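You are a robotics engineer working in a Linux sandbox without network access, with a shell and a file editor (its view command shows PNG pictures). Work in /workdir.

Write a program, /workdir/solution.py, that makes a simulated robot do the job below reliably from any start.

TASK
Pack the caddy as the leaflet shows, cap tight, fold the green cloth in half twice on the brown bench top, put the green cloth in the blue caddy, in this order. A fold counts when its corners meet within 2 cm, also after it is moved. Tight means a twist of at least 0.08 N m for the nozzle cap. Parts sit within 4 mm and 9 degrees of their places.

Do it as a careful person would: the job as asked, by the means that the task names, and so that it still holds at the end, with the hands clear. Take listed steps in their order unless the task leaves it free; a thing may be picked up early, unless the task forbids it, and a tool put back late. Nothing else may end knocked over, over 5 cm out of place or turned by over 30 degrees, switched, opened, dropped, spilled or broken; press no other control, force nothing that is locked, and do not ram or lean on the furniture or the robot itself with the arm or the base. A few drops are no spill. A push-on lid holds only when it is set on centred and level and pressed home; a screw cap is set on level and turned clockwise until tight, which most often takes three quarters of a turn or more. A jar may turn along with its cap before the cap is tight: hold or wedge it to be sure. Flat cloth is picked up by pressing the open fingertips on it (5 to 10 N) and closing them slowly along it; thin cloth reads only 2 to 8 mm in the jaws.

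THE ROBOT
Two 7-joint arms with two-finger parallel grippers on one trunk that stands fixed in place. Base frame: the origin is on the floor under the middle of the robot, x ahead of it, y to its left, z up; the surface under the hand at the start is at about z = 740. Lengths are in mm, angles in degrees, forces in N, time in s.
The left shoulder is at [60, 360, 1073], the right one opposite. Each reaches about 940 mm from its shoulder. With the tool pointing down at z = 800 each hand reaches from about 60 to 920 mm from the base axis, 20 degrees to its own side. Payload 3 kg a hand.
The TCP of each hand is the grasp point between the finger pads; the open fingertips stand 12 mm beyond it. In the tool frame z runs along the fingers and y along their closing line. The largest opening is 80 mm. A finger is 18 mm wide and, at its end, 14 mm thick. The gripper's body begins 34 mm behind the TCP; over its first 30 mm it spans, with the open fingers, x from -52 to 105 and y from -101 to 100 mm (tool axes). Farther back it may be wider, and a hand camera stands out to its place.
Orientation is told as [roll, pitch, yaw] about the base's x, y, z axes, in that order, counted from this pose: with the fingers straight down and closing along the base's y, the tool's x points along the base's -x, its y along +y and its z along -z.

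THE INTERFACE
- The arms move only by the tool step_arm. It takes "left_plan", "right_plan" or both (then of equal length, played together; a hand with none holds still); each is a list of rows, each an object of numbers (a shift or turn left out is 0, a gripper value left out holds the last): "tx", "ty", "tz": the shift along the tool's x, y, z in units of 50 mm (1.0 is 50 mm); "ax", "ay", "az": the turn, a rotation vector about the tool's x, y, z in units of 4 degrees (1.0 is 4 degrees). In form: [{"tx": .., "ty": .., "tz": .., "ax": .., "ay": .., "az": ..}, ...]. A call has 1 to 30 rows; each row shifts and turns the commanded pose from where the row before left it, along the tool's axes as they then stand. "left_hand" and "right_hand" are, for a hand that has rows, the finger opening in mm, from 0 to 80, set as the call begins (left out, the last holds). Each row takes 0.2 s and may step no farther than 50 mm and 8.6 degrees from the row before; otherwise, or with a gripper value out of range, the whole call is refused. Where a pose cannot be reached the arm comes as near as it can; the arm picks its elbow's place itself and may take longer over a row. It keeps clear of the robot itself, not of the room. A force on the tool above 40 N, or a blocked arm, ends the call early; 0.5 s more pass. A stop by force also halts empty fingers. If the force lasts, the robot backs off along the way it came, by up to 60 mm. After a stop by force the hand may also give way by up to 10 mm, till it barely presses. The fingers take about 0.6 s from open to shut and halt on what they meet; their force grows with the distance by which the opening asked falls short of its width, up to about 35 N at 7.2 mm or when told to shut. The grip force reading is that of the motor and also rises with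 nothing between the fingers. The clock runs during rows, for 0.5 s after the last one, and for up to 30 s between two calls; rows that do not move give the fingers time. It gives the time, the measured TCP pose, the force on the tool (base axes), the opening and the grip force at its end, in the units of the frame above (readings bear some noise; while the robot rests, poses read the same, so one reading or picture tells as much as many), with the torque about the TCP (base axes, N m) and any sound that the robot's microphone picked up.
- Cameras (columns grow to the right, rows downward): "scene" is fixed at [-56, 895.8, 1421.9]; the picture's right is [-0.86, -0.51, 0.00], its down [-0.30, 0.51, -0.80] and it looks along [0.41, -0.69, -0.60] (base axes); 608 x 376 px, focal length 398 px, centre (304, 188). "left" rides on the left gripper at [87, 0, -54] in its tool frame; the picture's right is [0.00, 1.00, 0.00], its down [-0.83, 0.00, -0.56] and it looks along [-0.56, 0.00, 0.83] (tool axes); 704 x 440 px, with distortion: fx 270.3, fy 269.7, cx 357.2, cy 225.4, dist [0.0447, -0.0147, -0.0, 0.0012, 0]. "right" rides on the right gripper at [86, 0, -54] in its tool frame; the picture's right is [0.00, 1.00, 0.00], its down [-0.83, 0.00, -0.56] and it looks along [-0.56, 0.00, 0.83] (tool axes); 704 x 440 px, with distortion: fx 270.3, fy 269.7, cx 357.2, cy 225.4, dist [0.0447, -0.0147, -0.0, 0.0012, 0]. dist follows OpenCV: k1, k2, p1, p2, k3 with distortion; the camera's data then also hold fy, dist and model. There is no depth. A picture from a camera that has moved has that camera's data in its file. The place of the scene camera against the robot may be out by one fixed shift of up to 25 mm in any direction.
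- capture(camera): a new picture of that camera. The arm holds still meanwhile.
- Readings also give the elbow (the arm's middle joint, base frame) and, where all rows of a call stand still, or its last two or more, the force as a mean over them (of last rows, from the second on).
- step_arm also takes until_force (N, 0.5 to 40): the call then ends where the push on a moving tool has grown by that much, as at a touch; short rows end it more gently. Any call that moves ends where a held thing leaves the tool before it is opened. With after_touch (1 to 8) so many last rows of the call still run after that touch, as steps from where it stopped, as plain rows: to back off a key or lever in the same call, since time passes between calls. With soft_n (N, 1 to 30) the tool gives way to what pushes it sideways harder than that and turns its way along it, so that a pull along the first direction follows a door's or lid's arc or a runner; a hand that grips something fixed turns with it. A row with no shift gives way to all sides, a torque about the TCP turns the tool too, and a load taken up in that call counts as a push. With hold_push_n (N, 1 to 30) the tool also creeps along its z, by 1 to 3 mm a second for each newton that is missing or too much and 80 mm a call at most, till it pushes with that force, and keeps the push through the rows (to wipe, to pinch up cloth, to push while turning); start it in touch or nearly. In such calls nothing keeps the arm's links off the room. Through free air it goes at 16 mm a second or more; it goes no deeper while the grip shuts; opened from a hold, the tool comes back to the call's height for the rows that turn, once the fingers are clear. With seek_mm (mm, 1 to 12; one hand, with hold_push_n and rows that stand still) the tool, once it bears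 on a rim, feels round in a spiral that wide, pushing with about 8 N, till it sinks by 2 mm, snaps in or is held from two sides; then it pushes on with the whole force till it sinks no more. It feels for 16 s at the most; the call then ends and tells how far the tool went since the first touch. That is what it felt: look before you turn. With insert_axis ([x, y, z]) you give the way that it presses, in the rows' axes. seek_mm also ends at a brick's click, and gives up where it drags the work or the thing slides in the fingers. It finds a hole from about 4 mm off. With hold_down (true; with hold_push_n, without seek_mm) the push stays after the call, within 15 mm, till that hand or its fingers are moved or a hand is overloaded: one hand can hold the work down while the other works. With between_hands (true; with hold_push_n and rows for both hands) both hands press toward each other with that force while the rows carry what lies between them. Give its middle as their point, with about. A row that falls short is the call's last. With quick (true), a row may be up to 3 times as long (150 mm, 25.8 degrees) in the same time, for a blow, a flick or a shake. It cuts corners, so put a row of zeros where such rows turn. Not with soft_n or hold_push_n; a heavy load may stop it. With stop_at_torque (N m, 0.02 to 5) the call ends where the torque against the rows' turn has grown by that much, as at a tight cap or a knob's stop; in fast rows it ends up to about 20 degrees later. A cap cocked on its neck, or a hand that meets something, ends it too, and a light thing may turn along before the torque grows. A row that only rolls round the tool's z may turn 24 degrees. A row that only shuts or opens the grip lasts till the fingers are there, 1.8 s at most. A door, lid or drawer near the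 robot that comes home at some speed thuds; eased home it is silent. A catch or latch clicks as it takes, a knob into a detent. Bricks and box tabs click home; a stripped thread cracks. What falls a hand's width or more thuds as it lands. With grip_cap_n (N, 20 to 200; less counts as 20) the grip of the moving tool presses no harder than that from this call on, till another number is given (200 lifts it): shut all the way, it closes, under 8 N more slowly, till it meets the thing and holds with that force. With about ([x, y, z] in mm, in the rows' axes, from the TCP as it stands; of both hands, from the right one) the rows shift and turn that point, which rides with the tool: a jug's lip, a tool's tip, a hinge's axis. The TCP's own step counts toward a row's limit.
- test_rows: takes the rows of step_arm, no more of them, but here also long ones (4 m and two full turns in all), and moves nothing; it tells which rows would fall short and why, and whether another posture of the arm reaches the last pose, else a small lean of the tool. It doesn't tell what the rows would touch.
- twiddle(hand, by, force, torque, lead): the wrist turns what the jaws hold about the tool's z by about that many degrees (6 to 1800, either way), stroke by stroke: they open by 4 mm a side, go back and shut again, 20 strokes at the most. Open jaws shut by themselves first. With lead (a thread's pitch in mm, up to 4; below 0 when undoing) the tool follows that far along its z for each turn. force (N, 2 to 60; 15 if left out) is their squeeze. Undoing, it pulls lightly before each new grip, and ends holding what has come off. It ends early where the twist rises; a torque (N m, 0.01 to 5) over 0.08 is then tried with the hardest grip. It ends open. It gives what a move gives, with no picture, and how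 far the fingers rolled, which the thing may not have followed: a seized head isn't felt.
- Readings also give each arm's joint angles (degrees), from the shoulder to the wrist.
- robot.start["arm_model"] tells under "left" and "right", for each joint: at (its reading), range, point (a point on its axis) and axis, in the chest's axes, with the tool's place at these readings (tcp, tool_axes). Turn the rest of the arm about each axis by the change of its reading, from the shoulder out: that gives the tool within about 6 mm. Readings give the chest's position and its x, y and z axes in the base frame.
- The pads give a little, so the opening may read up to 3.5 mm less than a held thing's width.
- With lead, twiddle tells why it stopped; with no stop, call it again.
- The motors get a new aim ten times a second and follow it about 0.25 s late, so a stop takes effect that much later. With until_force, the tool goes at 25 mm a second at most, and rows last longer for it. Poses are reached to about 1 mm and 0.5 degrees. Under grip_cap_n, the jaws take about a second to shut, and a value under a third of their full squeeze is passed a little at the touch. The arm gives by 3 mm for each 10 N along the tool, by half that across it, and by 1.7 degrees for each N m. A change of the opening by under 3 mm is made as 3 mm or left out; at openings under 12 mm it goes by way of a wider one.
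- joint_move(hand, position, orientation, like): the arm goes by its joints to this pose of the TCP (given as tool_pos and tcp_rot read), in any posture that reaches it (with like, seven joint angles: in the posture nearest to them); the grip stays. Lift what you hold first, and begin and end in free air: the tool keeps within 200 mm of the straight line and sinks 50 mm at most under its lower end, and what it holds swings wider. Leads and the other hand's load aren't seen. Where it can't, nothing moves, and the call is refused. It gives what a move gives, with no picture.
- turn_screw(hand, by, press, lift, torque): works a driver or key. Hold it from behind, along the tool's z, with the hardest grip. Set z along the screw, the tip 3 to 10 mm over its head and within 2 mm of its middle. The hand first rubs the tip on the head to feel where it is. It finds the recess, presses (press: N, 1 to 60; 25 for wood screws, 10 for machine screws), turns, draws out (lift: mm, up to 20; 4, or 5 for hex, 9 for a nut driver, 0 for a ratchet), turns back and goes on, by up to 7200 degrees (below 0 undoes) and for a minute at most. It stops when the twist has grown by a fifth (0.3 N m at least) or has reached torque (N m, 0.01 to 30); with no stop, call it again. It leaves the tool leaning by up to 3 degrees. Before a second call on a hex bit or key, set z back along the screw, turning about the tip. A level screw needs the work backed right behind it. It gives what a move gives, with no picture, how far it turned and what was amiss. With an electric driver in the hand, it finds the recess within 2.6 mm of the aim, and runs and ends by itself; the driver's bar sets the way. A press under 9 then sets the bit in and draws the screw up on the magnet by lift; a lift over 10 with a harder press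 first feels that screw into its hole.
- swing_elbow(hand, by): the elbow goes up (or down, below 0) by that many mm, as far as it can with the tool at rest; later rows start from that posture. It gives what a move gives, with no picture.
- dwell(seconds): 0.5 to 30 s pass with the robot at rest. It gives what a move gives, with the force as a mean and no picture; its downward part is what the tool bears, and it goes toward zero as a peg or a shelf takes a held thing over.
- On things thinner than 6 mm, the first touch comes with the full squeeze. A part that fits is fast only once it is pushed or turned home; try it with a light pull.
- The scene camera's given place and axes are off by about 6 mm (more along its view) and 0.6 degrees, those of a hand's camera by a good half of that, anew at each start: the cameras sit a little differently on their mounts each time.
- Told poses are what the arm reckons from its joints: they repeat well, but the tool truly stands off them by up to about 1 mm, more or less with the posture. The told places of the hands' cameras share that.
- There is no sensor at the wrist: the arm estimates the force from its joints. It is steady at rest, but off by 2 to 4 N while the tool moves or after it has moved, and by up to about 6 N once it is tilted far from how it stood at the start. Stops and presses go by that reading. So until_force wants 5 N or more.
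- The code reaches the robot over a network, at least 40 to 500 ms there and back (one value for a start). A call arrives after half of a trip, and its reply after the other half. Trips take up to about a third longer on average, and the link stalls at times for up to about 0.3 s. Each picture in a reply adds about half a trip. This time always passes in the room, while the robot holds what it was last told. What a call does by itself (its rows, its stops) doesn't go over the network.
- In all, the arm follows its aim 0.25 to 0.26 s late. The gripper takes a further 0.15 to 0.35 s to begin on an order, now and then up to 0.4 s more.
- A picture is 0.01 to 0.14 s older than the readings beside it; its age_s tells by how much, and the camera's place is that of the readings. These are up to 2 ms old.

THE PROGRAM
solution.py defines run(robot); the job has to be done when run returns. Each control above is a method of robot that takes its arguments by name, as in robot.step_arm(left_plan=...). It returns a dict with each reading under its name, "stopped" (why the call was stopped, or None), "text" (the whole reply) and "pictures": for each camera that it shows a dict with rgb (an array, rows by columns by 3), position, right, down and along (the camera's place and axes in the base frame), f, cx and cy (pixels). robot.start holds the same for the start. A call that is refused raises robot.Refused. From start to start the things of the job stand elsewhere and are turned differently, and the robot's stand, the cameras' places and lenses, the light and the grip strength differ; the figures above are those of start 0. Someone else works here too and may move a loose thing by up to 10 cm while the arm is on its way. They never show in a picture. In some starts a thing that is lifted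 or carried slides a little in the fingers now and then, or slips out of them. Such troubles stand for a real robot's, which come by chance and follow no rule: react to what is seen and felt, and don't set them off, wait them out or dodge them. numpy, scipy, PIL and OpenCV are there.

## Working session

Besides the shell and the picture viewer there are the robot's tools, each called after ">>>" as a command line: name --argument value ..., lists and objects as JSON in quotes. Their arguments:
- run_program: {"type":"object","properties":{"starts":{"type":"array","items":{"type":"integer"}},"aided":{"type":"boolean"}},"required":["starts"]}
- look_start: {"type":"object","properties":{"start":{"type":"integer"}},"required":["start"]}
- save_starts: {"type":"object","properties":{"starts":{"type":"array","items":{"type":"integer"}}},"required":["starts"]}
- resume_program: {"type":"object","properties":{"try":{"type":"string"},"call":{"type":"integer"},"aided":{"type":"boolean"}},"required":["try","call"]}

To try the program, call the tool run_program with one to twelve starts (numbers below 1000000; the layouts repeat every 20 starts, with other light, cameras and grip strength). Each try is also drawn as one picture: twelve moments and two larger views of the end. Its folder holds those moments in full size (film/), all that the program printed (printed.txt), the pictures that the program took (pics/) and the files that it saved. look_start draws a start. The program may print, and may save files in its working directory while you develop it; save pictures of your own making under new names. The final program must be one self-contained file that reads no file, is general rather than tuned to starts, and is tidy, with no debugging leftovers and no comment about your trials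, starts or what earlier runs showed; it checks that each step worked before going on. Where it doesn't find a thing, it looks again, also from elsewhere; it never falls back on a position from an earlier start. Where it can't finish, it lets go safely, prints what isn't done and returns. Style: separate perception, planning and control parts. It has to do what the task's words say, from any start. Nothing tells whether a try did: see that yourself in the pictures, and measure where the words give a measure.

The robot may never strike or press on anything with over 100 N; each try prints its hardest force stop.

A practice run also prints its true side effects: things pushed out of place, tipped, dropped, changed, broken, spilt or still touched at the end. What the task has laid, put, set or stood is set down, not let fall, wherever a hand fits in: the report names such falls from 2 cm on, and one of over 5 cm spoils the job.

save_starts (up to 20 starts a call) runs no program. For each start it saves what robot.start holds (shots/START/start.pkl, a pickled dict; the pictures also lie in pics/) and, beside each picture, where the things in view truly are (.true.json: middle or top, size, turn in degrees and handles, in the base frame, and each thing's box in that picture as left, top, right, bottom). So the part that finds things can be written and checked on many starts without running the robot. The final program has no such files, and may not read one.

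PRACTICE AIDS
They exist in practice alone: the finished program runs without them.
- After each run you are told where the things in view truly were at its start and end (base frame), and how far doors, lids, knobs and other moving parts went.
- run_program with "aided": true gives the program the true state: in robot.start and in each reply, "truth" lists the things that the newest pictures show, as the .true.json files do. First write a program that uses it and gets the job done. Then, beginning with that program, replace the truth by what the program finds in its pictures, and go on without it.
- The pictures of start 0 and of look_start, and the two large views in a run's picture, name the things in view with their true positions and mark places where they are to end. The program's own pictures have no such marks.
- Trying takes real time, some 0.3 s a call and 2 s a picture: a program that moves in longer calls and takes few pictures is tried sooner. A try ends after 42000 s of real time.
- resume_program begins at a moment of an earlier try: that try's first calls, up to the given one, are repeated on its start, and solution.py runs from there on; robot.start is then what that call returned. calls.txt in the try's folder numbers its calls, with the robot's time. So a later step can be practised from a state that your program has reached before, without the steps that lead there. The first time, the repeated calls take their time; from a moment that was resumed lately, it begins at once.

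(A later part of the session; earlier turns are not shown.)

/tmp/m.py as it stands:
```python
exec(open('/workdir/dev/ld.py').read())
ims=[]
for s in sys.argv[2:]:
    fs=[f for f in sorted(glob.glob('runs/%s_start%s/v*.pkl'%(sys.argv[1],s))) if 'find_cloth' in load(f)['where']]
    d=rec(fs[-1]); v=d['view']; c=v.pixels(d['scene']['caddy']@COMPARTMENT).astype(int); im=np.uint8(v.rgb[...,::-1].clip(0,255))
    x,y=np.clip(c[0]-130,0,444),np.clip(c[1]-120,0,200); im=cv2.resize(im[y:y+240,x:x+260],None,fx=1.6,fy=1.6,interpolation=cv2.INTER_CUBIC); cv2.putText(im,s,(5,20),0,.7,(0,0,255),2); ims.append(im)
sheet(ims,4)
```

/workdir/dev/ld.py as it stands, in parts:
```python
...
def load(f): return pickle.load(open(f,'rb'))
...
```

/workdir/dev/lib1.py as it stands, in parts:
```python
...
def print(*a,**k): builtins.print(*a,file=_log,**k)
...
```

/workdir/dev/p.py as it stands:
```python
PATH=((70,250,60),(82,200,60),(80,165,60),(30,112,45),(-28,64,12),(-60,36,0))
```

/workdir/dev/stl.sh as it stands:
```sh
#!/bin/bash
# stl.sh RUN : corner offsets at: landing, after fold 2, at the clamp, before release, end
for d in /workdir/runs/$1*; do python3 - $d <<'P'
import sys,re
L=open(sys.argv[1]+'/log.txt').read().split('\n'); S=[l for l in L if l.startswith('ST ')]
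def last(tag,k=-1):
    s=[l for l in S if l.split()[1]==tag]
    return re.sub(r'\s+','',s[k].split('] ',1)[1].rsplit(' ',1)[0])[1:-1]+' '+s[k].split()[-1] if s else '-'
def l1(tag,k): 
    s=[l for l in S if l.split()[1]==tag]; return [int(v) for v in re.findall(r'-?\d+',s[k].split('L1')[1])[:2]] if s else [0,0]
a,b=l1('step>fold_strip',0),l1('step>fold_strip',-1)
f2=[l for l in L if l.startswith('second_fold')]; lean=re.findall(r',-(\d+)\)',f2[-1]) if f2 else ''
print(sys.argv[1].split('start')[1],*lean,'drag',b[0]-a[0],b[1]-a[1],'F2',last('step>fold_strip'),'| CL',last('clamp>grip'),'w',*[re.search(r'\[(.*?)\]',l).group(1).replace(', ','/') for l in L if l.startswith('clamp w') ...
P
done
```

>>> run_program --starts '[640,642,644,645,646,647,651,652,654,656,657,658]' --aided true

```text
start 640: the program ran to its end; ended at 340 s after 136 calls; force stops 0; side effects: none; picture: runs/052_start640/film.png
truly, at the start (base frame, mm): square bottle middle [741.0, -323.0, 795.0], turned -169.0 degrees; round brush middle [453.0, -270.0, 808.0], turned -90.0 degrees; flat pencil middle [407.0, -270.0, 806.0], turned -90.0 degrees; clamp pad middle [301.0, -324.0, 770.0], turned -11.0 degrees; clamp pad middle [604.0, -280.0, 770.0], turned -74.0 degrees; nozzle cap middle [601.0, -163.0, 755.0], turned -84.0 degrees; green cloth middle [484.0, 323.0, 741.0], its own corners [[299.0, 512.0, 741.0], [262.0, 192.0, 741.0], [662.0, 142.0, 741.0], [698.0, 462.0, 741.0]], 100% lying open; brown bench top top [595.0, 135.0, 740.0], turned -90.0 degrees; blue caddy top [420.0, -25.0, 746.0], turned -90.0 degrees; leaflet middle [793.0, -24.0, 873.0], turned -90.0 degrees; tip block middle [563.0, -390.0, 760.0], turned -90.0 degrees; root block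 middle [578.0, -465.0, 757.0], turned -90.0 degrees; blue caddy middle [420.0, -60.0, 761.0], turned -90.0 degrees; green rib middle [371.0, -372.0, 761.0], turned -90.0 degrees; black rib middle [366.0, -409.0, 761.0], turned -90.0 degrees; red rib middle [377.0, -446.0, 761.0], turned -90.0 degrees
truly, at the end (base frame, mm): square bottle middle [741.0, -323.0, 795.0], turned -169.0 degrees; round brush middle [453.0, -270.0, 808.0], turned -90.0 degrees; clamp pad middle [604.0, -280.0, 770.0], turned -74.0 degrees; nozzle cap middle [601.0, -163.0, 755.0], turned -84.0 degrees; green cloth middle [313.0, 366.0, 743.0], its own corners [[224.0, 438.0, 748.0], [223.0, 443.0, 738.0], [220.0, 445.0, 722.0], [224.0, 444.0, 724.0]], 26% lying open; brown bench top top [595.0, 135.0, 740.0], turned -90.0 degrees; iron weight middle [355.0, 675.0, 770.0], turned -90.0 degrees; locating dowel middle [311.0, 770.0, 765.0], turned -90.0 degrees; star knob middle [455.0, 680.0, 750.0], turned -90.0 degrees; locating dowel middle [311.0, 815.0, 765.0], turned -90.0 degrees; clamp screw middle [587.0, 648.0, 831.0], turned -90.0 degrees; upright c-clamp middle [570.0, 648.0, 793.0], turned -90.0 degrees; star knob middle [455.0, 755.0, 750.0], turned -90.0 degrees
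Cloth: the cloth is not where it was
Cloth: the cloth is not where it was
Cloth: the cloth is not where it was
gave up

start 642: the program ran to its end; ended at 257 s after 104 calls; force stops 0; side effects: none; picture: runs/052_start642/film.png
truly, at the start (base frame, mm): square bottle middle [754.0, -296.0, 795.0], turned 16.0 degrees; round brush middle [603.0, -320.0, 808.0], turned -90.0 degrees; flat pencil middle [557.0, -320.0, 806.0], turned -90.0 degrees; clamp pad middle [512.0, -320.0, 775.0], turned -90.0 degrees; clamp pad middle [468.0, -372.0, 770.0], turned 146.0 degrees; nozzle cap middle [837.0, -210.0, 755.0], turned 55.0 degrees; green cloth middle [640.0, 284.0, 741.0], its own corners [[447.0, 465.0, 741.0], [424.0, 144.0, 741.0], [825.0, 110.0, 741.0], [848.0, 431.0, 741.0]], 100% lying open; brown bench top top [745.0, 85.0, 740.0], turned -90.0 degrees; blue caddy top [570.0, -75.0, 746.0], turned -90.0 degrees; blue caddy middle [570.0, -110.0, 761.0], turned -90.0 degrees; green rib middle [521.0, -422.0, 761.0], turned -90.0 degrees; black rib middle [516.0, -459.0, 761.0], turned -90.0 degrees; red rib middle [526.0, -496.0, 761.0], turned -90.0 degrees; tip block middle [712.0, -441.0, 760.0], turned -90.0 degrees; blue rib middle [519.0, -533.0, 761.0], turned -90.0 degrees; white rib middle [514.0, -570.0, 761.0], turned -90.0 degrees
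truly, at the end (base frame, mm): square bottle middle [754.0, -296.0, 795.0], turned 16.0 degrees; round brush middle [603.0, -320.0, 808.0], turned -90.0 degrees; flat pencil middle [557.0, -320.0, 806.0], turned -90.0 degrees; clamp pad middle [512.0, -320.0, 775.0], turned -90.0 degrees; clamp pad middle [468.0, -372.0, 770.0], turned 146.0 degrees; nozzle cap middle [837.0, -210.0, 755.0], turned 55.0 degrees; green cloth middle [572.0, -60.0, 753.0], its own corners [[502.0, 15.0, 756.0], [479.0, 16.0, 754.0], [474.0, 16.0, 749.0], [475.0, 16.0, 747.0]], 26% lying open; brown bench top top [745.0, 85.0, 740.0], turned -90.0 degrees; blue caddy top [570.0, -75.0, 746.0], turned -90.0 degrees; iron weight middle [505.0, 625.0, 770.0], turned -90.0 degrees; blue caddy middle [570.0, -110.0, 761.0], turned -90.0 degrees; star knob middle [605.0, 705.0, 750.0], turned -90.0 degrees; star knob middle [605.0, 630.0, 750.0], turned -90.0 degrees; upright c-clamp middle [721.0, 673.0, 793.0], turned -90.0 degrees; long door block middle [461.0, 865.0, 746.0], turned -90.0 degrees; upright c-clamp middle [721.0, 598.0, 793.0], turned -90.0 degrees
RESULT True 28.9

start 644: the program ran to its end; ended at 332 s after 138 calls; force stops 0; side effects: none; picture: runs/052_start644/film.png
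truly, at the start (base frame, mm): square bottle middle [689.0, -250.0, 795.0], turned 81.0 degrees; round brush middle [503.0, -370.0, 808.0], turned -90.0 degrees; flat pencil middle [457.0, -370.0, 806.0], turned -90.0 degrees; clamp pad middle [427.0, -416.0, 770.0], turned -167.0 degrees; clamp pad middle [551.0, -407.0, 770.0], turned -173.0 degrees; nozzle cap middle [646.0, -338.0, 755.0], turned 26.0 degrees; green cloth middle [557.0, 244.0, 741.0], its own corners [[375.0, 436.0, 741.0], [333.0, 118.0, 741.0], [731.0, 60.0, 741.0], [774.0, 379.0, 741.0]], 100% lying open; brown bench top top [645.0, 35.0, 740.0], turned -90.0 degrees; blue caddy top [470.0, -125.0, 746.0], turned -90.0 degrees; blue caddy middle [470.0, -160.0, 761.0], turned -90.0 degrees; tip block middle [613.0, -490.0, 760.0], turned -90.0 degrees; leaflet middle [861.0, -191.0, 873.0], turned -92.0 degrees; green rib middle [421.0, -472.0, 761.0], turned -90.0 degrees; black rib middle [416.0, -509.0, 761.0], turned -90.0 degrees; root block middle [628.0, -565.0, 757.0], turned -90.0 degrees; red rib middle [427.0, -546.0, 761.0], turned -90.0 degrees
truly, at the end (base frame, mm): square bottle middle [689.0, -250.0, 795.0], turned 81.0 degrees; round brush middle [503.0, -370.0, 808.0], turned -90.0 degrees; flat pencil middle [457.0, -370.0, 806.0], turned -90.0 degrees; clamp pad middle [427.0, -416.0, 770.0], turned -167.0 degrees; clamp pad middle [551.0, -407.0, 770.0], turned -173.0 degrees; nozzle cap middle [646.0, -338.0, 755.0], turned 26.0 degrees; green cloth middle [365.0, 308.0, 743.0], its own corners [[287.0, 385.0, 752.0], [277.0, 387.0, 747.0], [270.0, 385.0, 721.0], [274.0, 385.0, 723.0]], 26% lying open; brown bench top top [645.0, 35.0, 740.0], turned -90.0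 degrees; blue caddy top [470.0, -125.0, 746.0], turned -90.0 degrees; iron weight middle [405.0, 575.0, 770.0], turned -90.0 degrees; locating dowel middle [361.0, 670.0, 765.0], turned -90.0 degrees; star knob middle [505.0, 580.0, 750.0], turned -90.0 degrees; locating dowel middle [361.0, 715.0, 765.0], turned -90.0 degrees; star knob middle [505.0, 655.0, 750.0], turned -90.0 degrees; clamp screw middle [637.0, 548.0, 831.0], turned -90.0 degrees; upright c-clamp middle [620.0, 548.0, 793.0], turned -90.0 degrees
Cloth: the cloth is not where it was
Cloth: the cloth is not where it was
Cloth: the cloth is not where it was
gave up

start 645: the program ran to its end; ended at 301 s after 121 calls; force stops 0; side effects: none; picture: runs/052_start645/film.png
truly, at the start (base frame, mm): square bottle middle [686.0, -365.0, 795.0], turned -167.0 degrees; round brush middle [553.0, -370.0, 808.0], turned -90.0 degrees; flat pencil middle [507.0, -370.0, 806.0], turned -90.0 degrees; clamp pad middle [735.0, -253.0, 770.0], turned 56.0 degrees; clamp pad middle [360.0, -320.0, 770.0], turned -119.0 degrees; nozzle cap middle [609.0, -365.0, 755.0], turned -21.0 degrees; green cloth middle [602.0, 249.0, 741.0], its own corners [[359.0, 354.0, 741.0], [446.0, 45.0, 741.0], [835.0, 148.0, 741.0], [748.0, 458.0, 741.0]], 100% lying open; brown bench top top [695.0, 35.0, 740.0], turned -90.0 degrees; blue caddy top [520.0, -125.0, 746.0], turned -90.0 degrees; blue caddy middle [520.0, -160.0, 761.0], turned -90.0 degrees; green rib middle [471.0, -472.0, 761.0], turned -90.0 degrees; black rib middle [466.0, -509.0, 761.0], turned -90.0 degrees; tip block middle [663.0, -490.0, 760.0], turned -90.0 degrees; red rib middle [477.0, -546.0, 761.0], turned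 -90.0 degrees; blue rib middle [469.0, -583.0, 761.0], turned -90.0 degrees; root block middle [678.0, -565.0, 757.0], turned -90.0 degrees
truly, at the end (base frame, mm): square bottle middle [686.0, -365.0, 795.0], turned -167.0 degrees; round brush middle [553.0, -370.0, 808.0], turned -90.0 degrees; flat pencil middle [507.0, -370.0, 806.0], turned -90.0 degrees; clamp pad middle [735.0, -253.0, 770.0], turned 56.0 degrees; clamp pad middle [360.0, -320.0, 770.0], turned -119.0 degrees; nozzle cap middle [609.0, -365.0, 755.0], turned -21.0 degrees; green cloth middle [517.0, -124.0, 752.0], its own corners [[437.0, -32.0, 754.0], [426.0, -36.0, 757.0], [413.0, -44.0, 747.0], [557.0, -211.0, 747.0]], 28% lying open; brown bench top top [695.0, 35.0, 740.0], turned -90.0 degrees; blue caddy top [517.0, -125.0, 746.0], turned -90.0 degrees; blue caddy middle [517.0, -160.0, 761.0], turned -90.0 degrees; star knob middle [555.0, 655.0, 750.0], turned -90.0 degrees; iron weight middle [455.0, 575.0, 770.0], turned -90.0 degrees; upright c-clamp middle [670.0, 623.0, 793.0], turned -90.0 degrees; star knob middle [555.0, 580.0, 750.0], turned -90.0 degrees; hold-down bar middle [595.0, 743.0, 748.0], turned -90.0 degrees; green rib middle [471.0, -472.0, 761.0], turned -90.0 degrees
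Cloth: the fingers did not close on all layers of the cloth's end
RESULT True 220.5

start 646: the program ran to its end; ended at 310 s after 147 calls; force stops 0; side effects: none; picture: runs/052_start646/film.png
truly, at the start (base frame, mm): square bottle middle [671.0, -266.0, 795.0], turned 62.0 degrees; round brush middle [553.0, -270.0, 808.0], turned -90.0 degrees; flat pencil middle [507.0, -270.0, 806.0], turned -90.0 degrees; clamp pad middle [760.0, -288.0, 770.0], turned -23.0 degrees; clamp pad middle [562.0, -349.0, 746.0], turned 22.0 degrees; nozzle cap middle [749.0, -201.0, 755.0], turned -135.0 degrees; green cloth middle [571.0, 364.0, 741.0], its own corners [[386.0, 553.0, 741.0], [349.0, 234.0, 741.0], [748.0, 183.0, 741.0], [785.0, 502.0, 741.0]], 100% lying open; brown bench top top [695.0, 135.0, 740.0], turned -90.0 degrees; blue caddy top [520.0, -25.0, 746.0], turned -90.0 degrees; tip block middle [663.0, -390.0, 760.0], turned -90.0 degrees; green rib middle [471.0, -372.0, 761.0], turned -90.0 degrees; black rib middle [466.0, -409.0, 761.0], turned -90.0 degrees; root block middle [678.0, -465.0, 757.0], turned -90.0 degrees; red rib middle [477.0, -446.0, 761.0], turned -90.0 degrees; blue caddy middle [520.0, -60.0, 761.0], turned -90.0 degrees; blue rib middle [469.0, -483.0, 761.0], turned -90.0 degrees
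truly, at the end (base frame, mm): square bottle middle [671.0, -266.0, 795.0], turned 62.0 degrees; round brush middle [553.0, -270.0, 808.0], turned -90.0 degrees; flat pencil middle [507.0, -270.0, 806.0], turned -90.0 degrees; clamp pad middle [760.0, -288.0, 770.0], turned -23.0 degrees; clamp pad middle [562.0, -349.0, 746.0], turned 22.0 degrees; nozzle cap middle [749.0, -201.0, 755.0], turned -135.0 degrees; green cloth middle [525.0, -4.0, 751.0], its own corners [[435.0, 68.0, 752.0], [431.0, 70.0, 750.0], [421.0, 62.0, 749.0], [422.0, 62.0, 747.0]], 27% lying open; brown bench top top [695.0, 135.0, 740.0], turned -90.0 degrees; blue caddy top [520.0, -25.0, 746.0], turned -90.0 degrees; clamp screw middle [687.0, 648.0, 831.0], turned -90.0 degrees; blue caddy middle [520.0, -60.0, 761.0], turned -90.0 degrees; star knob middle [555.0, 755.0, 750.0], turned -90.0 degrees; upright c-clamp middle [670.0, 648.0, 793.0], turned -90.0 degrees; long door block middle [411.0, 915.0, 746.0], turned -90.0 degrees
Cloth: the arms find no way to fold the cloth
RESULT True 15.5

start 647: the program ran to its end; ended at 418 s after 170 calls; force stops 0; side effects: none; picture: runs/052_start647/film.png
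truly, at the start (base frame, mm): square bottle middle [681.0, -424.0, 795.0], turned -179.0 degrees; round brush middle [503.0, -420.0, 808.0], turned -90.0 degrees; flat pencil middle [457.0, -420.0, 806.0], turned -90.0 degrees; clamp pad middle [312.0, -386.0, 770.0], turned -76.0 degrees; clamp pad middle [664.0, -269.0, 770.0], turned 138.0 degrees; nozzle cap middle [662.0, -332.0, 755.0], turned -161.0 degrees; green cloth middle [566.0, 160.0, 741.0], its own corners [[352.0, 316.0, 741.0], [369.0, -5.0, 741.0], [771.0, 11.0, 741.0], [755.0, 332.0, 741.0]], 100% lying open; brown bench top top [645.0, -15.0, 740.0], turned -90.0 degrees; blue caddy top [470.0, -175.0, 746.0], turned -90.0 degrees; blue caddy middle [470.0, -210.0, 761.0], turned -90.0 degrees; green rib middle [421.0, -522.0, 761.0], turned -90.0 degrees; black rib middle [416.0, -559.0, 761.0], turned -90.0 degrees; red rib middle [427.0, -596.0, 761.0], turned -90.0 degrees; tip block middle [613.0, -540.0, 760.0], turned -90.0 degrees; blue rib middle [419.0, -633.0, 761.0], turned -90.0 degrees; white rib middle [414.0, -670.0, 761.0], turned -90.0 degrees
truly, at the end (base frame, mm): square bottle middle [681.0, -424.0, 795.0], turned -179.0 degrees; round brush middle [503.0, -420.0, 808.0], turned -90.0 degrees; flat pencil middle [457.0, -420.0, 806.0], turned -90.0 degrees; clamp pad middle [312.0, -386.0, 770.0], turned -76.0 degrees; clamp pad middle [664.0, -269.0, 770.0], turned 138.0 degrees; nozzle cap middle [662.0, -332.0, 755.0], turned -161.0 degrees; green cloth middle [469.0, -171.0, 753.0], its own corners [[402.0, -89.0, 764.0], [390.0, -92.0, 775.0], [378.0, -90.0, 753.0], [377.0, -98.0, 747.0]], 26% lying open; brown bench top top [645.0, -15.0, 740.0], turned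 -90.0 degrees; blue caddy top [470.0, -175.0, 746.0], turned -90.0 degrees; clamp screw middle [637.0, 573.0, 831.0], turned -90.0 degrees; blue caddy middle [470.0, -210.0, 761.0], turned -90.0 degrees; star knob middle [505.0, 605.0, 750.0], turned -90.0 degrees; hold-down bar middle [545.0, 693.0, 748.0], turned -90.0 degrees; upright c-clamp middle [620.0, 573.0, 793.0], turned -90.0 degrees; clamp screw middle [637.0, 498.0, 831.0], turned -90.0 degrees; star knob middle [505.0, 530.0, 750.0], turned -90.0 degrees
Cloth: the fingers did not close on all layers of the cloth's end
Cloth: the fingers did not close on all layers of the cloth's end
RESULT True 31.5

start 651: the program ran to its end; ended at 308 s after 128 calls; force stops 0; side effects: none; picture: runs/052_start651/film.png
truly, at the start (base frame, mm): square bottle middle [789.0, -412.0, 795.0], turned -131.0 degrees; round brush middle [603.0, -420.0, 808.0], turned -90.0 degrees; flat pencil middle [557.0, -420.0, 806.0], turned -90.0 degrees; clamp pad middle [716.0, -398.0, 770.0], turned -13.0 degrees; clamp pad middle [436.0, -386.0, 770.0], turned 10.0 degrees; nozzle cap middle [751.0, -323.0, 755.0], turned 134.0 degrees; green cloth middle [611.0, 158.0, 741.0], its own corners [[400.0, 317.0, 741.0], [411.0, -4.0, 741.0], [813.0, 5.0, 741.0], [802.0, 327.0, 741.0]], 100% lying open; brown bench top top [745.0, -15.0, 740.0], turned -90.0 degrees; blue caddy top [570.0, -175.0, 746.0], turned -90.0 degrees; white rib middle [514.0, -670.0, 761.0], turned -90.0 degrees; yellow rib middle [524.0, -707.0, 761.0], turned -90.0 degrees; blue rib middle [519.0, -633.0, 761.0], turned -90.0 degrees; red rib middle [527.0, -596.0, 761.0], turned -90.0 degrees; black rib middle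 [516.0, -559.0, 761.0], turned -90.0 degrees; main spar middle [445.0, -950.0, 758.0], turned -90.0 degrees; green rib middle [521.0, -522.0, 761.0], turned -90.0 degrees
truly, at the end (base frame, mm): square bottle middle [789.0, -412.0, 795.0], turned -131.0 degrees; round brush middle [603.0, -420.0, 808.0], turned -90.0 degrees; flat pencil middle [557.0, -420.0, 806.0], turned -90.0 degrees; clamp pad middle [716.0, -398.0, 770.0], turned -13.0 degrees; clamp pad middle [436.0, -386.0, 770.0], turned 10.0 degrees; nozzle cap middle [751.0, -323.0, 755.0], turned 134.0 degrees; green cloth middle [557.0, -161.0, 752.0], its own corners [[485.0, -78.0, 756.0], [471.0, -81.0, 757.0], [460.0, -85.0, 747.0], [468.0, -91.0, 747.0]], 27% lying open; brown bench top top [745.0, -15.0, 740.0], turned -90.0 degrees; blue caddy top [570.0, -175.0, 746.0], turned -90.0 degrees; blue caddy middle [570.0, -210.0, 761.0], turned -90.0 degrees; long door block middle [461.0, 765.0, 746.0], turned -90.0 degrees; iron weight middle [505.0, 525.0, 770.0], turned -90.0 degrees; star knob middle [605.0, 605.0, 750.0], turned -90.0 degrees; hold-down bar middle [645.0, 693.0, 748.0], turned -90.0 degrees; star knob middle [605.0, 530.0, 750.0], turned -90.0 degrees; upright c-clamp middle [720.0, 573.0, 793.0], turned -90.0 degrees
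Cloth: the fingers did not close on all layers of the cloth's end
RESULT True 27.5

start 652: the program ran to its end; ended at 339 s after 144 calls; force stops 0; side effects: none; picture: runs/052_start652/film.png
truly, at the start (base frame, mm): square bottle middle [652.0, -299.0, 795.0], turned 121.0 degrees; round brush middle [503.0, -320.0, 808.0], turned -90.0 degrees; flat pencil middle [457.0, -320.0, 806.0], turned -90.0 degrees; clamp pad middle [412.0, -320.0, 775.0], turned -90.0 degrees; clamp pad middle [367.0, -320.0, 775.0], turned -90.0 degrees; nozzle cap middle [657.0, -205.0, 755.0], turned -156.0 degrees; green cloth middle [537.0, 325.0, 741.0], its own corners [[353.0, 515.0, 741.0], [314.0, 196.0, 741.0], [713.0, 143.0, 741.0], [752.0, 462.0, 741.0]], 100% lying open; brown bench top top [645.0, 85.0, 740.0], turned -90.0 degrees; blue caddy top [470.0, -75.0, 746.0], turned -90.0 degrees; blue caddy middle [470.0, -110.0, 761.0], turned -90.0 degrees; green rib middle [421.0, -422.0, 761.0], turned -90.0 degrees; black rib middle [416.0, -459.0, 761.0], turned -90.0 degrees; tip block middle [613.0, -440.0, 760.0], turned -90.0 degrees; red rib middle [427.0, -496.0, 761.0], turned -90.0 degrees; blue rib middle [419.0, -533.0, 761.0], turned -90.0 degrees
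truly, at the end (base frame, mm): square bottle middle [652.0, -299.0, 795.0], turned 121.0 degrees; round brush middle [503.0, -320.0, 808.0], turned -90.0 degrees; flat pencil middle [457.0, -320.0, 806.0], turned -90.0 degrees; clamp pad middle [412.0, -320.0, 775.0], turned -90.0 degrees; clamp pad middle [367.0, -320.0, 775.0], turned -90.0 degrees; nozzle cap middle [657.0, -205.0, 755.0], turned -156.0 degrees; green cloth middle [464.0, -71.0, 751.0], its own corners [[380.0, 3.0, 756.0], [376.0, 5.0, 751.0], [362.0, 1.0, 752.0], [362.0, -2.0, 750.0]], 27% lying open; brown bench top top [645.0, 85.0, 740.0], turned -90.0 degrees; blue caddy top [470.0, -75.0, 746.0], turned -90.0 degrees; clamp screw middle [637.0, 598.0, 831.0], turned -90.0 degrees; blue caddy middle [470.0, -110.0, 761.0], turned -90.0 degrees; upright c-clamp middle [620.0, 598.0, 793.0], turned -90.0 degrees; green rib middle [421.0, -422.0, 761.0], turned -90.0 degrees; leaflet middle [849.0, -78.0, 873.0], turned -92.0 degrees
Cloth: the fingers did not close on all layers of the cloth's end
RESULT True 19.6

start 654: the program ran to its end; ended at 261 s after 110 calls; force stops 0; side effects: none; picture: runs/052_start654/film.png
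truly, at the start (base frame, mm): square bottle middle [821.0, -323.0, 795.0], turned -71.0 degrees; round brush middle [653.0, -370.0, 808.0], turned -90.0 degrees; flat pencil middle [607.0, -370.0, 806.0], turned -90.0 degrees; clamp pad middle [641.0, -409.0, 770.0], turned 3.0 degrees; clamp pad middle [469.0, -349.0, 770.0], turned 117.0 degrees; nozzle cap middle [748.0, -378.0, 755.0], turned -21.0 degrees; green cloth middle [668.0, 198.0, 741.0], its own corners [[478.0, 382.0, 741.0], [449.0, 62.0, 741.0], [850.0, 21.0, 741.0], [879.0, 342.0, 741.0]], 100% lying open; brown bench top top [795.0, 35.0, 740.0], turned -90.0 degrees; blue caddy top [620.0, -125.0, 746.0], turned -90.0 degrees; green rib middle [571.0, -472.0, 761.0], turned -90.0 degrees; blue caddy middle [620.0, -160.0, 761.0], turned -90.0 degrees; black rib middle [566.0, -509.0, 761.0], turned -90.0 degrees; red rib middle [576.0, -546.0, 761.0], turned -90.0 degrees; blue rib middle [569.0, -583.0, 761.0], turned -90.0 degrees; tip block middle [762.0, -491.0, 760.0], turned -90.0 degrees; clamp screw middle [787.0, 548.0, 831.0], turned -90.0 degrees
truly, at the end (base frame, mm): square bottle middle [821.0, -323.0, 795.0], turned -71.0 degrees; round brush middle [653.0, -370.0, 808.0], turned -90.0 degrees; flat pencil middle [607.0, -370.0, 806.0], turned -90.0 degrees; clamp pad middle [641.0, -409.0, 770.0], turned 3.0 degrees; clamp pad middle [469.0, -349.0, 770.0], turned 117.0 degrees; nozzle cap middle [748.0, -378.0, 755.0], turned -21.0 degrees; green cloth middle [621.0, -118.0, 752.0], its own corners [[544.0, -38.0, 752.0], [537.0, -38.0, 750.0], [523.0, -43.0, 749.0], [514.0, -47.0, 747.0]], 28% lying open; brown bench top top [795.0, 35.0, 740.0], turned -90.0 degrees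; blue caddy top [620.0, -125.0, 746.0], turned -90.0 degrees; blue caddy middle [620.0, -160.0, 761.0], turned -90.0 degrees; iron weight middle [555.0, 575.0, 770.0], turned -90.0 degrees; clamp screw middle [787.0, 623.0, 831.0], turned -90.0 degrees; upright c-clamp middle [771.0, 623.0, 793.0], turned -90.0 degrees; clamp screw middle [787.0, 548.0, 831.0], turned -90.0 degrees; leaflet middle [986.0, -184.0, 873.0], turned -86.0 degrees; green rib middle [571.0, -472.0, 761.0], turned -90.0 degrees
RESULT True 31.7

start 656: the program ran to its end; ended at 421 s after 153 calls; force stops 0; side effects: none; picture: runs/052_start656/film.png
truly, at the start (base frame, mm): square bottle middle [673.0, -192.0, 795.0], turned -25.0 degrees; round brush middle [503.0, -320.0, 808.0], turned -90.0 degrees; flat pencil middle [457.0, -320.0, 806.0], turned -90.0 degrees; clamp pad middle [613.0, -337.0, 770.0], turned -174.0 degrees; clamp pad middle [517.0, -368.0, 770.0], turned -24.0 degrees; nozzle cap middle [699.0, -264.0, 755.0], turned 116.0 degrees; green cloth middle [539.0, 328.0, 741.0], its own corners [[309.0, 459.0, 741.0], [361.0, 142.0, 741.0], [759.0, 203.0, 741.0], [707.0, 520.0, 741.0]], 100% lying open; brown bench top top [645.0, 85.0, 740.0], turned -90.0 degrees; blue caddy top [470.0, -75.0, 746.0], turned -90.0 degrees; blue caddy middle [470.0, -110.0, 761.0], turned -90.0 degrees; tip block middle [613.0, -440.0, 760.0], turned -90.0 degrees; green rib middle [421.0, -422.0, 761.0], turned -90.0 degrees; black rib middle [416.0, -459.0, 761.0], turned -90.0 degrees; red rib middle [427.0, -496.0, 761.0], turned -90.0 degrees; root block middle [628.0, -515.0, 757.0], turned -90.0 degrees; blue rib middle [419.0, -533.0, 761.0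], turned -90.0 degrees
truly, at the end (base frame, mm): square bottle middle [673.0, -192.0, 795.0], turned -25.0 degrees; round brush middle [503.0, -320.0, 808.0], turned -90.0 degrees; flat pencil middle [457.0, -320.0, 806.0], turned -90.0 degrees; clamp pad middle [613.0, -337.0, 770.0], turned -174.0 degrees; clamp pad middle [517.0, -368.0, 770.0], turned -24.0 degrees; nozzle cap middle [699.0, -264.0, 755.0], turned 116.0 degrees; green cloth middle [366.0, 349.0, 743.0], its own corners [[283.0, 425.0, 750.0], [277.0, 427.0, 749.0], [270.0, 424.0, 725.0], [273.0, 420.0, 725.0]], 26% lying open; brown bench top top [645.0, 85.0, 740.0], turned -90.0 degrees; blue caddy top [470.0, -75.0, 746.0], turned -90.0 degrees; iron weight middle [405.0, 625.0, 770.0], turned -90.0 degrees; locating dowel middle [361.0, 720.0, 765.0], turned -90.0 degrees; star knob middle [505.0, 630.0, 750.0], turned -90.0 degrees; locating dowel middle [361.0, 765.0, 765.0], turned -90.0 degrees; star knob middle [505.0, 705.0, 750.0], turned -90.0 degrees; upright c-clamp middle [620.0, 598.0, 793.0], turned -90.0 degrees; clamp screw middle [637.0, 598.0, 831.0], turned -90.0 degrees
Cloth: the cloth is not where it was
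Cloth: the cloth is not where it was
Cloth: the cloth is not where it was
gave up

start 657: the program ran to its end; ended at 361 s after 137 calls; force stops 0; side effects: none; picture: runs/052_start657/film.png
truly, at the start (base frame, mm): square bottle middle [722.0, -429.0, 795.0], turned 172.0 degrees; round brush middle [553.0, -420.0, 808.0], turned -90.0 degrees; flat pencil middle [507.0, -420.0, 806.0], turned -90.0 degrees; clamp pad middle [462.0, -420.0, 775.0], turned -90.0 degrees; clamp pad middle [534.0, -463.0, 770.0], turned -143.0 degrees; nozzle cap middle [638.0, -417.0, 755.0], turned -26.0 degrees; green cloth middle [573.0, 176.0, 741.0], its own corners [[393.0, 370.0, 741.0], [347.0, 52.0, 741.0], [745.0, -10.0, 741.0], [791.0, 308.0, 741.0]], 100% lying open; brown bench top top [695.0, -15.0, 740.0], turned -90.0 degrees; blue caddy top [520.0, -175.0, 746.0], turned -90.0 degrees; blue caddy middle [520.0, -210.0, 761.0], turned -90.0 degrees; green rib middle [471.0, -522.0, 761.0], turned -90.0 degrees; black rib middle [466.0, -559.0, 761.0], turned -90.0 degrees; red rib middle [477.0, -596.0, 761.0], turned -90.0 degrees; tip block middle [663.0, -540.0, 760.0], turned -90.0 degrees; blue rib middle [469.0, -633.0, 761.0], turned -90.0 degrees; root block middle [678.0, -615.0, 757.0], turned -90.0 degrees
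truly, at the end (base frame, mm): square bottle middle [722.0, -429.0, 795.0], turned 172.0 degrees; round brush middle [553.0, -420.0, 808.0], turned -90.0 degrees; flat pencil middle [507.0, -420.0, 806.0], turned -90.0 degrees; clamp pad middle [462.0, -420.0, 775.0], turned -90.0 degrees; clamp pad middle [534.0, -463.0, 770.0], turned -143.0 degrees; nozzle cap middle [638.0, -417.0, 755.0], turned -26.0 degrees; green cloth middle [487.0, -178.0, 752.0], its own corners [[407.0, -98.0, 762.0], [403.0, -96.0, 755.0], [396.0, -95.0, 755.0], [398.0, -99.0, 747.0]], 26% lying open; brown bench top top [695.0, -15.0, 740.0], turned -90.0 degrees; blue caddy top [520.0, -175.0, 746.0], turned -90.0 degrees; blue caddy middle [520.0, -210.0, 761.0], turned -90.0 degrees; iron weight middle [455.0, 525.0, 770.0], turned -90.0 degrees; bearer middle [411.0, 910.0, 750.0], turned 0.0 degrees; green rib middle [471.0, -522.0, 761.0], turned -90.0 degrees; leaflet middle [898.0, -191.0, 873.0], turned -88.0 degrees; black rib middle [466.0, -559.0, 761.0], turned -90.0 degrees
Cloth: the fingers did not close on all layers of the cloth's end
RESULT True 17.5

start 658: the program ran to its end; ended at 320 s after 136 calls; force stops 0; side effects: none; picture: runs/052_start658/film.png
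truly, at the start (base frame, mm): square bottle middle [713.0, -265.0, 795.0], turned -124.0 degrees; round brush middle [503.0, -320.0, 808.0], turned -90.0 degrees; flat pencil middle [457.0, -320.0, 806.0], turned -90.0 degrees; clamp pad middle [543.0, -302.0, 770.0], turned -109.0 degrees; clamp pad middle [324.0, -294.0, 770.0], turned 119.0 degrees; nozzle cap middle [596.0, -339.0, 755.0], turned -90.0 degrees; green cloth middle [567.0, 265.0, 741.0], its own corners [[357.0, 425.0, 741.0], [366.0, 104.0, 741.0], [769.0, 111.0, 741.0], [759.0, 433.0, 741.0]], 100% lying open; brown bench top top [645.0, 85.0, 740.0], turned -90.0 degrees; blue caddy top [470.0, -75.0, 746.0], turned -90.0 degrees; tip block middle [613.0, -440.0, 760.0], turned -90.0 degrees; green rib middle [421.0, -422.0, 761.0], turned -90.0 degrees; black rib middle [416.0, -459.0, 761.0], turned -90.0 degrees; root block middle [628.0, -515.0, 757.0], turned -90.0 degrees; red rib middle [427.0, -496.0, 761.0], turned -90.0 degrees; blue rib middle [419.0, -533.0, 761.0], turned -90.0 degrees; blue caddy middle [470.0, -110.0, 761.0], turned -90.0 degrees
truly, at the end (base frame, mm): square bottle middle [713.0, -265.0, 795.0], turned -124.0 degrees; green cloth middle [366.0, 350.0, 743.0], its own corners [[286.0, 427.0, 749.0], [280.0, 430.0, 747.0], [269.0, 426.0, 722.0], [273.0, 426.0, 723.0]], 26% lying open; brown bench top top [645.0, 85.0, 740.0], turned -90.0 degrees; iron weight middle [405.0, 625.0, 770.0], turned -90.0 degrees; locating dowel middle [361.0, 720.0, 765.0], turned -90.0 degrees; star knob middle [505.0, 630.0, 750.0], turned -90.0 degrees; locating dowel middle [361.0, 765.0, 765.0], turned -90.0 degrees; star knob middle [505.0, 705.0, 750.0], turned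 -90.0 degrees; clamp screw middle [637.0, 598.0, 831.0], turned -90.0 degrees; upright c-clamp middle [620.0, 598.0, 793.0], turned -90.0 degrees; clamp screw middle [637.0, 673.0, 831.0], turned -90.0 degrees; upright c-clamp middle [620.0, 673.0, 793.0], turned -90.0 degrees
Cloth: the cloth is not where it was
Cloth: the cloth is not where it was
Cloth: the cloth is not where it was
gave up
```

```bash
cd /workdir; dev/stl.sh 052; grep -E "^(!!|   REFUSED)" runs/052*/log.txt | cut -c1-200
```

```text
640 drag 0 0 F2 [6,-1,2],[-5,0,3],[-9,5,6] 16.6 | CL - w 2.0/2.6 | END - sh 4
642 drag 25 -6 F2 [7,0,2],[-10,2,5],[6,5,10] 17.4 | CL [-7,-1,2],[8,-2,7],[-7,-2,2] 15.8 w 2.6/2.6 4.1/3.8 | END [-1,0,2],[27,-1,9],[4,0,7] 28.9 sh 3
644 drag 31 1 F2 [7,1,1],[-27,1,7],[-12,-3,3] 34.5 | CL - w 2.7/2.7 | END - sh 4
645 drag 32 -7 F2 [4,-3,2],[-11,-5,3],[-16,0,5] 20.4 | CL [5,-2,30],[-7,14,38],[-3,13,38] 41.1 w 2.6/2.6 3.8/3.8 | END - sh 3
646 drag 30 -1 F2 [7,0,2],[1,-3,3],[2,4,5] 7.3 | CL [-6,0,1],[0,5,4],[-1,2,4] 8.4 w 2.8/2.8 4.3/4.3 | END [-1,0,2],[9,8,3],[13,6,5] 15.5 sh 4
647 drag 22 -8 F2 [6,-3,2],[-29,7,7],[-7,2,3] 36.7 | CL [0,12,4],[-2,16,8],[-18,13,6] 23.0 w 2.4/2.4 5.2/3.8 | END [1,8,6],[25,9,17],[13,6,28] 31.5 sh 6
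651 drag 30 -6 F2 [7,0,2],[-3,3,12],[-26,0,5] 33.1 | CL [-22,12,7],[-13,15,7],[6,19,8] 28.9 w 2.8/2.4 5.9/4.5 | END [-8,6,0],[3,10,10],[17,13,9] 27.5 sh 4
652 drag 33 -4 F2 [7,-3,2],[-4,3,16],[-3,-3,3] 18.8 | CL [-7,14,5],[2,16,8],[2,19,8] 20.7 w 2.7/2.4 3.6/4.2 | END [0,3,2],[18,5,6],[14,7,1] 19.6 sh 5
654 drag 33 9 F2 [7,0,2],[-2,-7,3],[-6,1,5] 13.4 | CL [-7,0,1],[2,6,3],[2,-1,2] 11.0 w 2.6/2.6 3.7/4.4 | END [9,4,2],[23,9,3],[30,9,5] 31.7 sh 3
656 drag 18 -3 F2 [4,-3,2],[-16,-3,7],[-10,-5,6] 20.6 | CL - w 2.7/2.7 | END - sh 6
657 drag 29 -10 F2 [7,0,2],[-8,1,3],[-19,2,11] 27.6 | CL [-11,8,4],[3,13,6],[12,14,7] 24.0 w 2.7/2.4 5.8/4.1 | END [-2,4,8],[5,3,8],[9,1,15] 17.5 sh 4
658 drag 38 8 F2 [6,0,2],[-14,-5,11],[-22,-3,13] 30.2 | CL - w 2.6/2.6 | END - sh 4
runs/052_start640/log.txt:!! clamp Trouble the cloth is not where it was
runs/052_start640/log.txt:!! clamp Trouble the cloth is not where it was
runs/052_start640/log.txt:!! clamp Trouble the cloth is not where it was
runs/052_start644/log.txt:!! clamp Trouble the cloth is not where it was
runs/052_start644/log.txt:!! clamp Trouble the cloth is not where it was
runs/052_start644/log.txt:!! clamp Trouble the cloth is not where it was
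runs/052_start645/log.txt:!! clamp Slipped the fingers did not close on all layers of the cloth's end
runs/052_start646/log.txt:   REFUSED joint_move it found no way there; nothing moved
runs/052_start646/log.txt:   REFUSED joint_move it found no way there; nothing moved
runs/052_start646/log.txt:   REFUSED joint_move it found no way there; nothing moved
runs/052_start646/log.txt:   REFUSED joint_move it found no way there; nothing moved
runs/052_start646/log.txt:   REFUSED joint_move it found no way there; nothing moved
runs/052_start646/log.txt:   REFUSED joint_move it found no way there; nothing moved
runs/052_start647/log.txt:!! clamp Slipped the fingers did not close on all layers of the cloth's end
runs/052_start647/log.txt:!! clamp Slipped the fingers did not close on all layers of the cloth's end
runs/052_start651/log.txt:!! clamp Slipped the fingers did not close on all layers of the cloth's end
runs/052_start652/log.txt:!! clamp Slipped the fingers did not close on all layers of the cloth's end
runs/052_start656/log.txt:!! clamp Trouble the cloth is not where it was
runs/052_start656/log.txt:!! clamp Trouble the cloth is not where it was
runs/052_start656/log.txt:!! clamp Trouble the cloth is not where it was
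runs/052_start657/log.txt:   REFUSED joint_move it found no way there; nothing moved
runs/052_start657/log.txt:!! clamp Slipped the fingers did not close on all layers of the cloth's end
runs/052_start658/log.txt:!! clamp Trouble the cloth is not where it was
runs/052_start658/log.txt:!! clamp Trouble the cloth is not where it was
runs/052_start658/log.txt:!! clamp Trouble the cloth is not where it was
```

```bash
cd /workdir
cat > dev/t25.py <<'E'
exec(open('/workdir/dev/rp.py').read())
for run in sorted(glob.glob('/workdir/runs/%s_*'%sys.argv[1])):
  out=[];k=0
  for f in sorted(glob.glob(run+'/v*.pkl')):
    d=load(f)
    if ('far_corners' in d['where'] and d['cam']=='left') or ('find_cloth' in d['where'] and k):
        t=[t for t in d['truth'] if t['name']=='green cloth'][0]; c=np.array(t['corners']); o=np.array(t['own_corners']); o=o[np.argsort(o[:,2])]
        near=c[np.argsort(c[:,0])[:2]]; near=near[np.argsort(near[:,1])]; r=d['reading']; k+=1
        if 'far_corners' in d['where']:
            out.append('tcp%4.0f z%2.0f hem%3.0f%3.0f L1 %3.0f bot %3.0f(%2.0f) %3.0f(%2.0f)'%(r['right_tool_pos'][0]-o[0,0],r['right_tool_pos'][2]-740,*(o[2:,2]-r['right_tool_pos'][2]),o[0,0],o[0,0]-near[0,0],near[0,2]-740,o[0,0]-near[1,0],near[1,2]-740))
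        else:
            out.append('L1 %3.0f bot %3.0f(%2.0f) %3.0f(%2.0f) top%2.0f d %s'%(o[0,0],o[0,0]-near[0,0],near[0,2]-740,o[0,0]-near[1,0],near[1,2]-740,t['top_z']-740,(o[2:,0]-o[0,0]).astype(int))); break
  print(run[-3:],' | '.join(out))
E
OMP_NUM_THREADS=1 python3 dev/t25.py 052; which gcc g++ cc clang; python3 -c "import mujoco" ; python3 -c "import numba"
```

```text
640 tcp-125 z86 hem-64  9 L1 580 bot 206( 9) 209(13) | tcp -66 z44 hem-14  9 L1 580 bot 192( 5) 187(12) | L1 606 bot 191( 2) 191(13) top26 d [-5 -9]
642 tcp-115 z82 hem 15 16 L1 695 bot 206( 8) 199(20) | tcp -70 z40 hem 16 17 L1 696 bot 191( 4) 180(18) | L1 721 bot 187( 7) 170( 9) top28 d [-10   6]
644 tcp-120 z88 hem  7 10 L1 633 bot 227(17) 210(12) | tcp -74 z45 hem  8 11 L1 633 bot 194(22) 188(12) | L1 664 bot 191( 6) 189(13) top32 d [-12 -27]
645 tcp-121 z88 hem 13 16 L1 687 bot 212( 1) 207(18) | tcp -79 z46 hem 13 16 L1 688 bot 194( 4) 190(14) | L1 720 bot 193( 4) 175(16) top21 d [-11 -16]
646 tcp-120 z88 hem 12 17 L1 688 bot 209( 6) 211(18) | tcp -70 z46 hem 14 18 L1 688 bot 190( 6) 188(19) | L1 718 bot 188( 8) 175(26) top26 d [1 2]
647 tcp-120 z83 hem  4  7 L1 630 bot 210( 1) 184(23) | tcp -72 z42 hem  4  6 L1 630 bot 187(16) 170(15) | L1 652 bot 185(16) 146(16) top28 d [ -7 -29]
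651 tcp-115 z88 hem 16 19 L1 697 bot 207(11) 201(19) | tcp -76 z46 hem 16 19 L1 697 bot 192( 8) 180(14) | L1 727 bot 187( 6) 166(21) top22 d [-26  -3]
652 tcp-123 z84 hem 12 12 L1 635 bot 211( 3) 209(15) | tcp -74 z42 hem 12 12 L1 638 bot 192( 4) 187(18) | L1 671 bot 190( 4) 172(20) top24 d [-3 -4]
654 tcp-121 z89 hem 12 14 L1 752 bot 209( 5) 212(17) | tcp -72 z46 hem 13 15 L1 752 bot 191( 4) 192(18) | L1 785 bot 186( 3) 202(21) top22 d [-2 -6]
656 tcp-120 z85 hem -1 16 L1 634 bot 210( 1) 206(21) | tcp -72 z42 hem -0 17 L1 634 bot 193( 1) 197(14) | L1 652 bot 193( 1) 174(19) top20 d [-10 -16]
657 tcp-119 z87 hem 12 16 L1 686 bot 210( 1) 208(14) | tcp -73 z46 hem 11 16 L1 686 bot 192( 7) 182(16) | L1 715 bot 190( 6) 162(19) top22 d [ -8 -19]
658 tcp-122 z84 hem 12 16 L1 635 bot 210( 1) 214(16) | tcp -74 z41 hem 13 17 L1 635 bot 195(22) 186(13) | L1 673 bot 191( 3) 206(14) top25 d [-14 -22]which: no gcc in (/usr/local/sbin:/usr/local/bin:/usr/sbin:/usr/bin:/sbin:/bin)
which: no g++ in (/usr/local/sbin:/usr/local/bin:/usr/sbin:/usr/bin:/sbin:/bin)
which: no cc in (/usr/local/sbin:/usr/local/bin:/usr/sbin:/usr/bin:/sbin:/bin)
which: no clang in (/usr/local/sbin:/usr/local/bin:/usr/sbin:/usr/bin:/sbin:/bin)
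Traceback (most recent call last):
  File "<string>", line 1, in <module>
    import numba
ModuleNotFoundError: No module named 'numba'
```

```bash
cd /workdir; python3 /tmp/m.py 052 642 645 646 647 651 652 654 657
```

```text
(no output)
```

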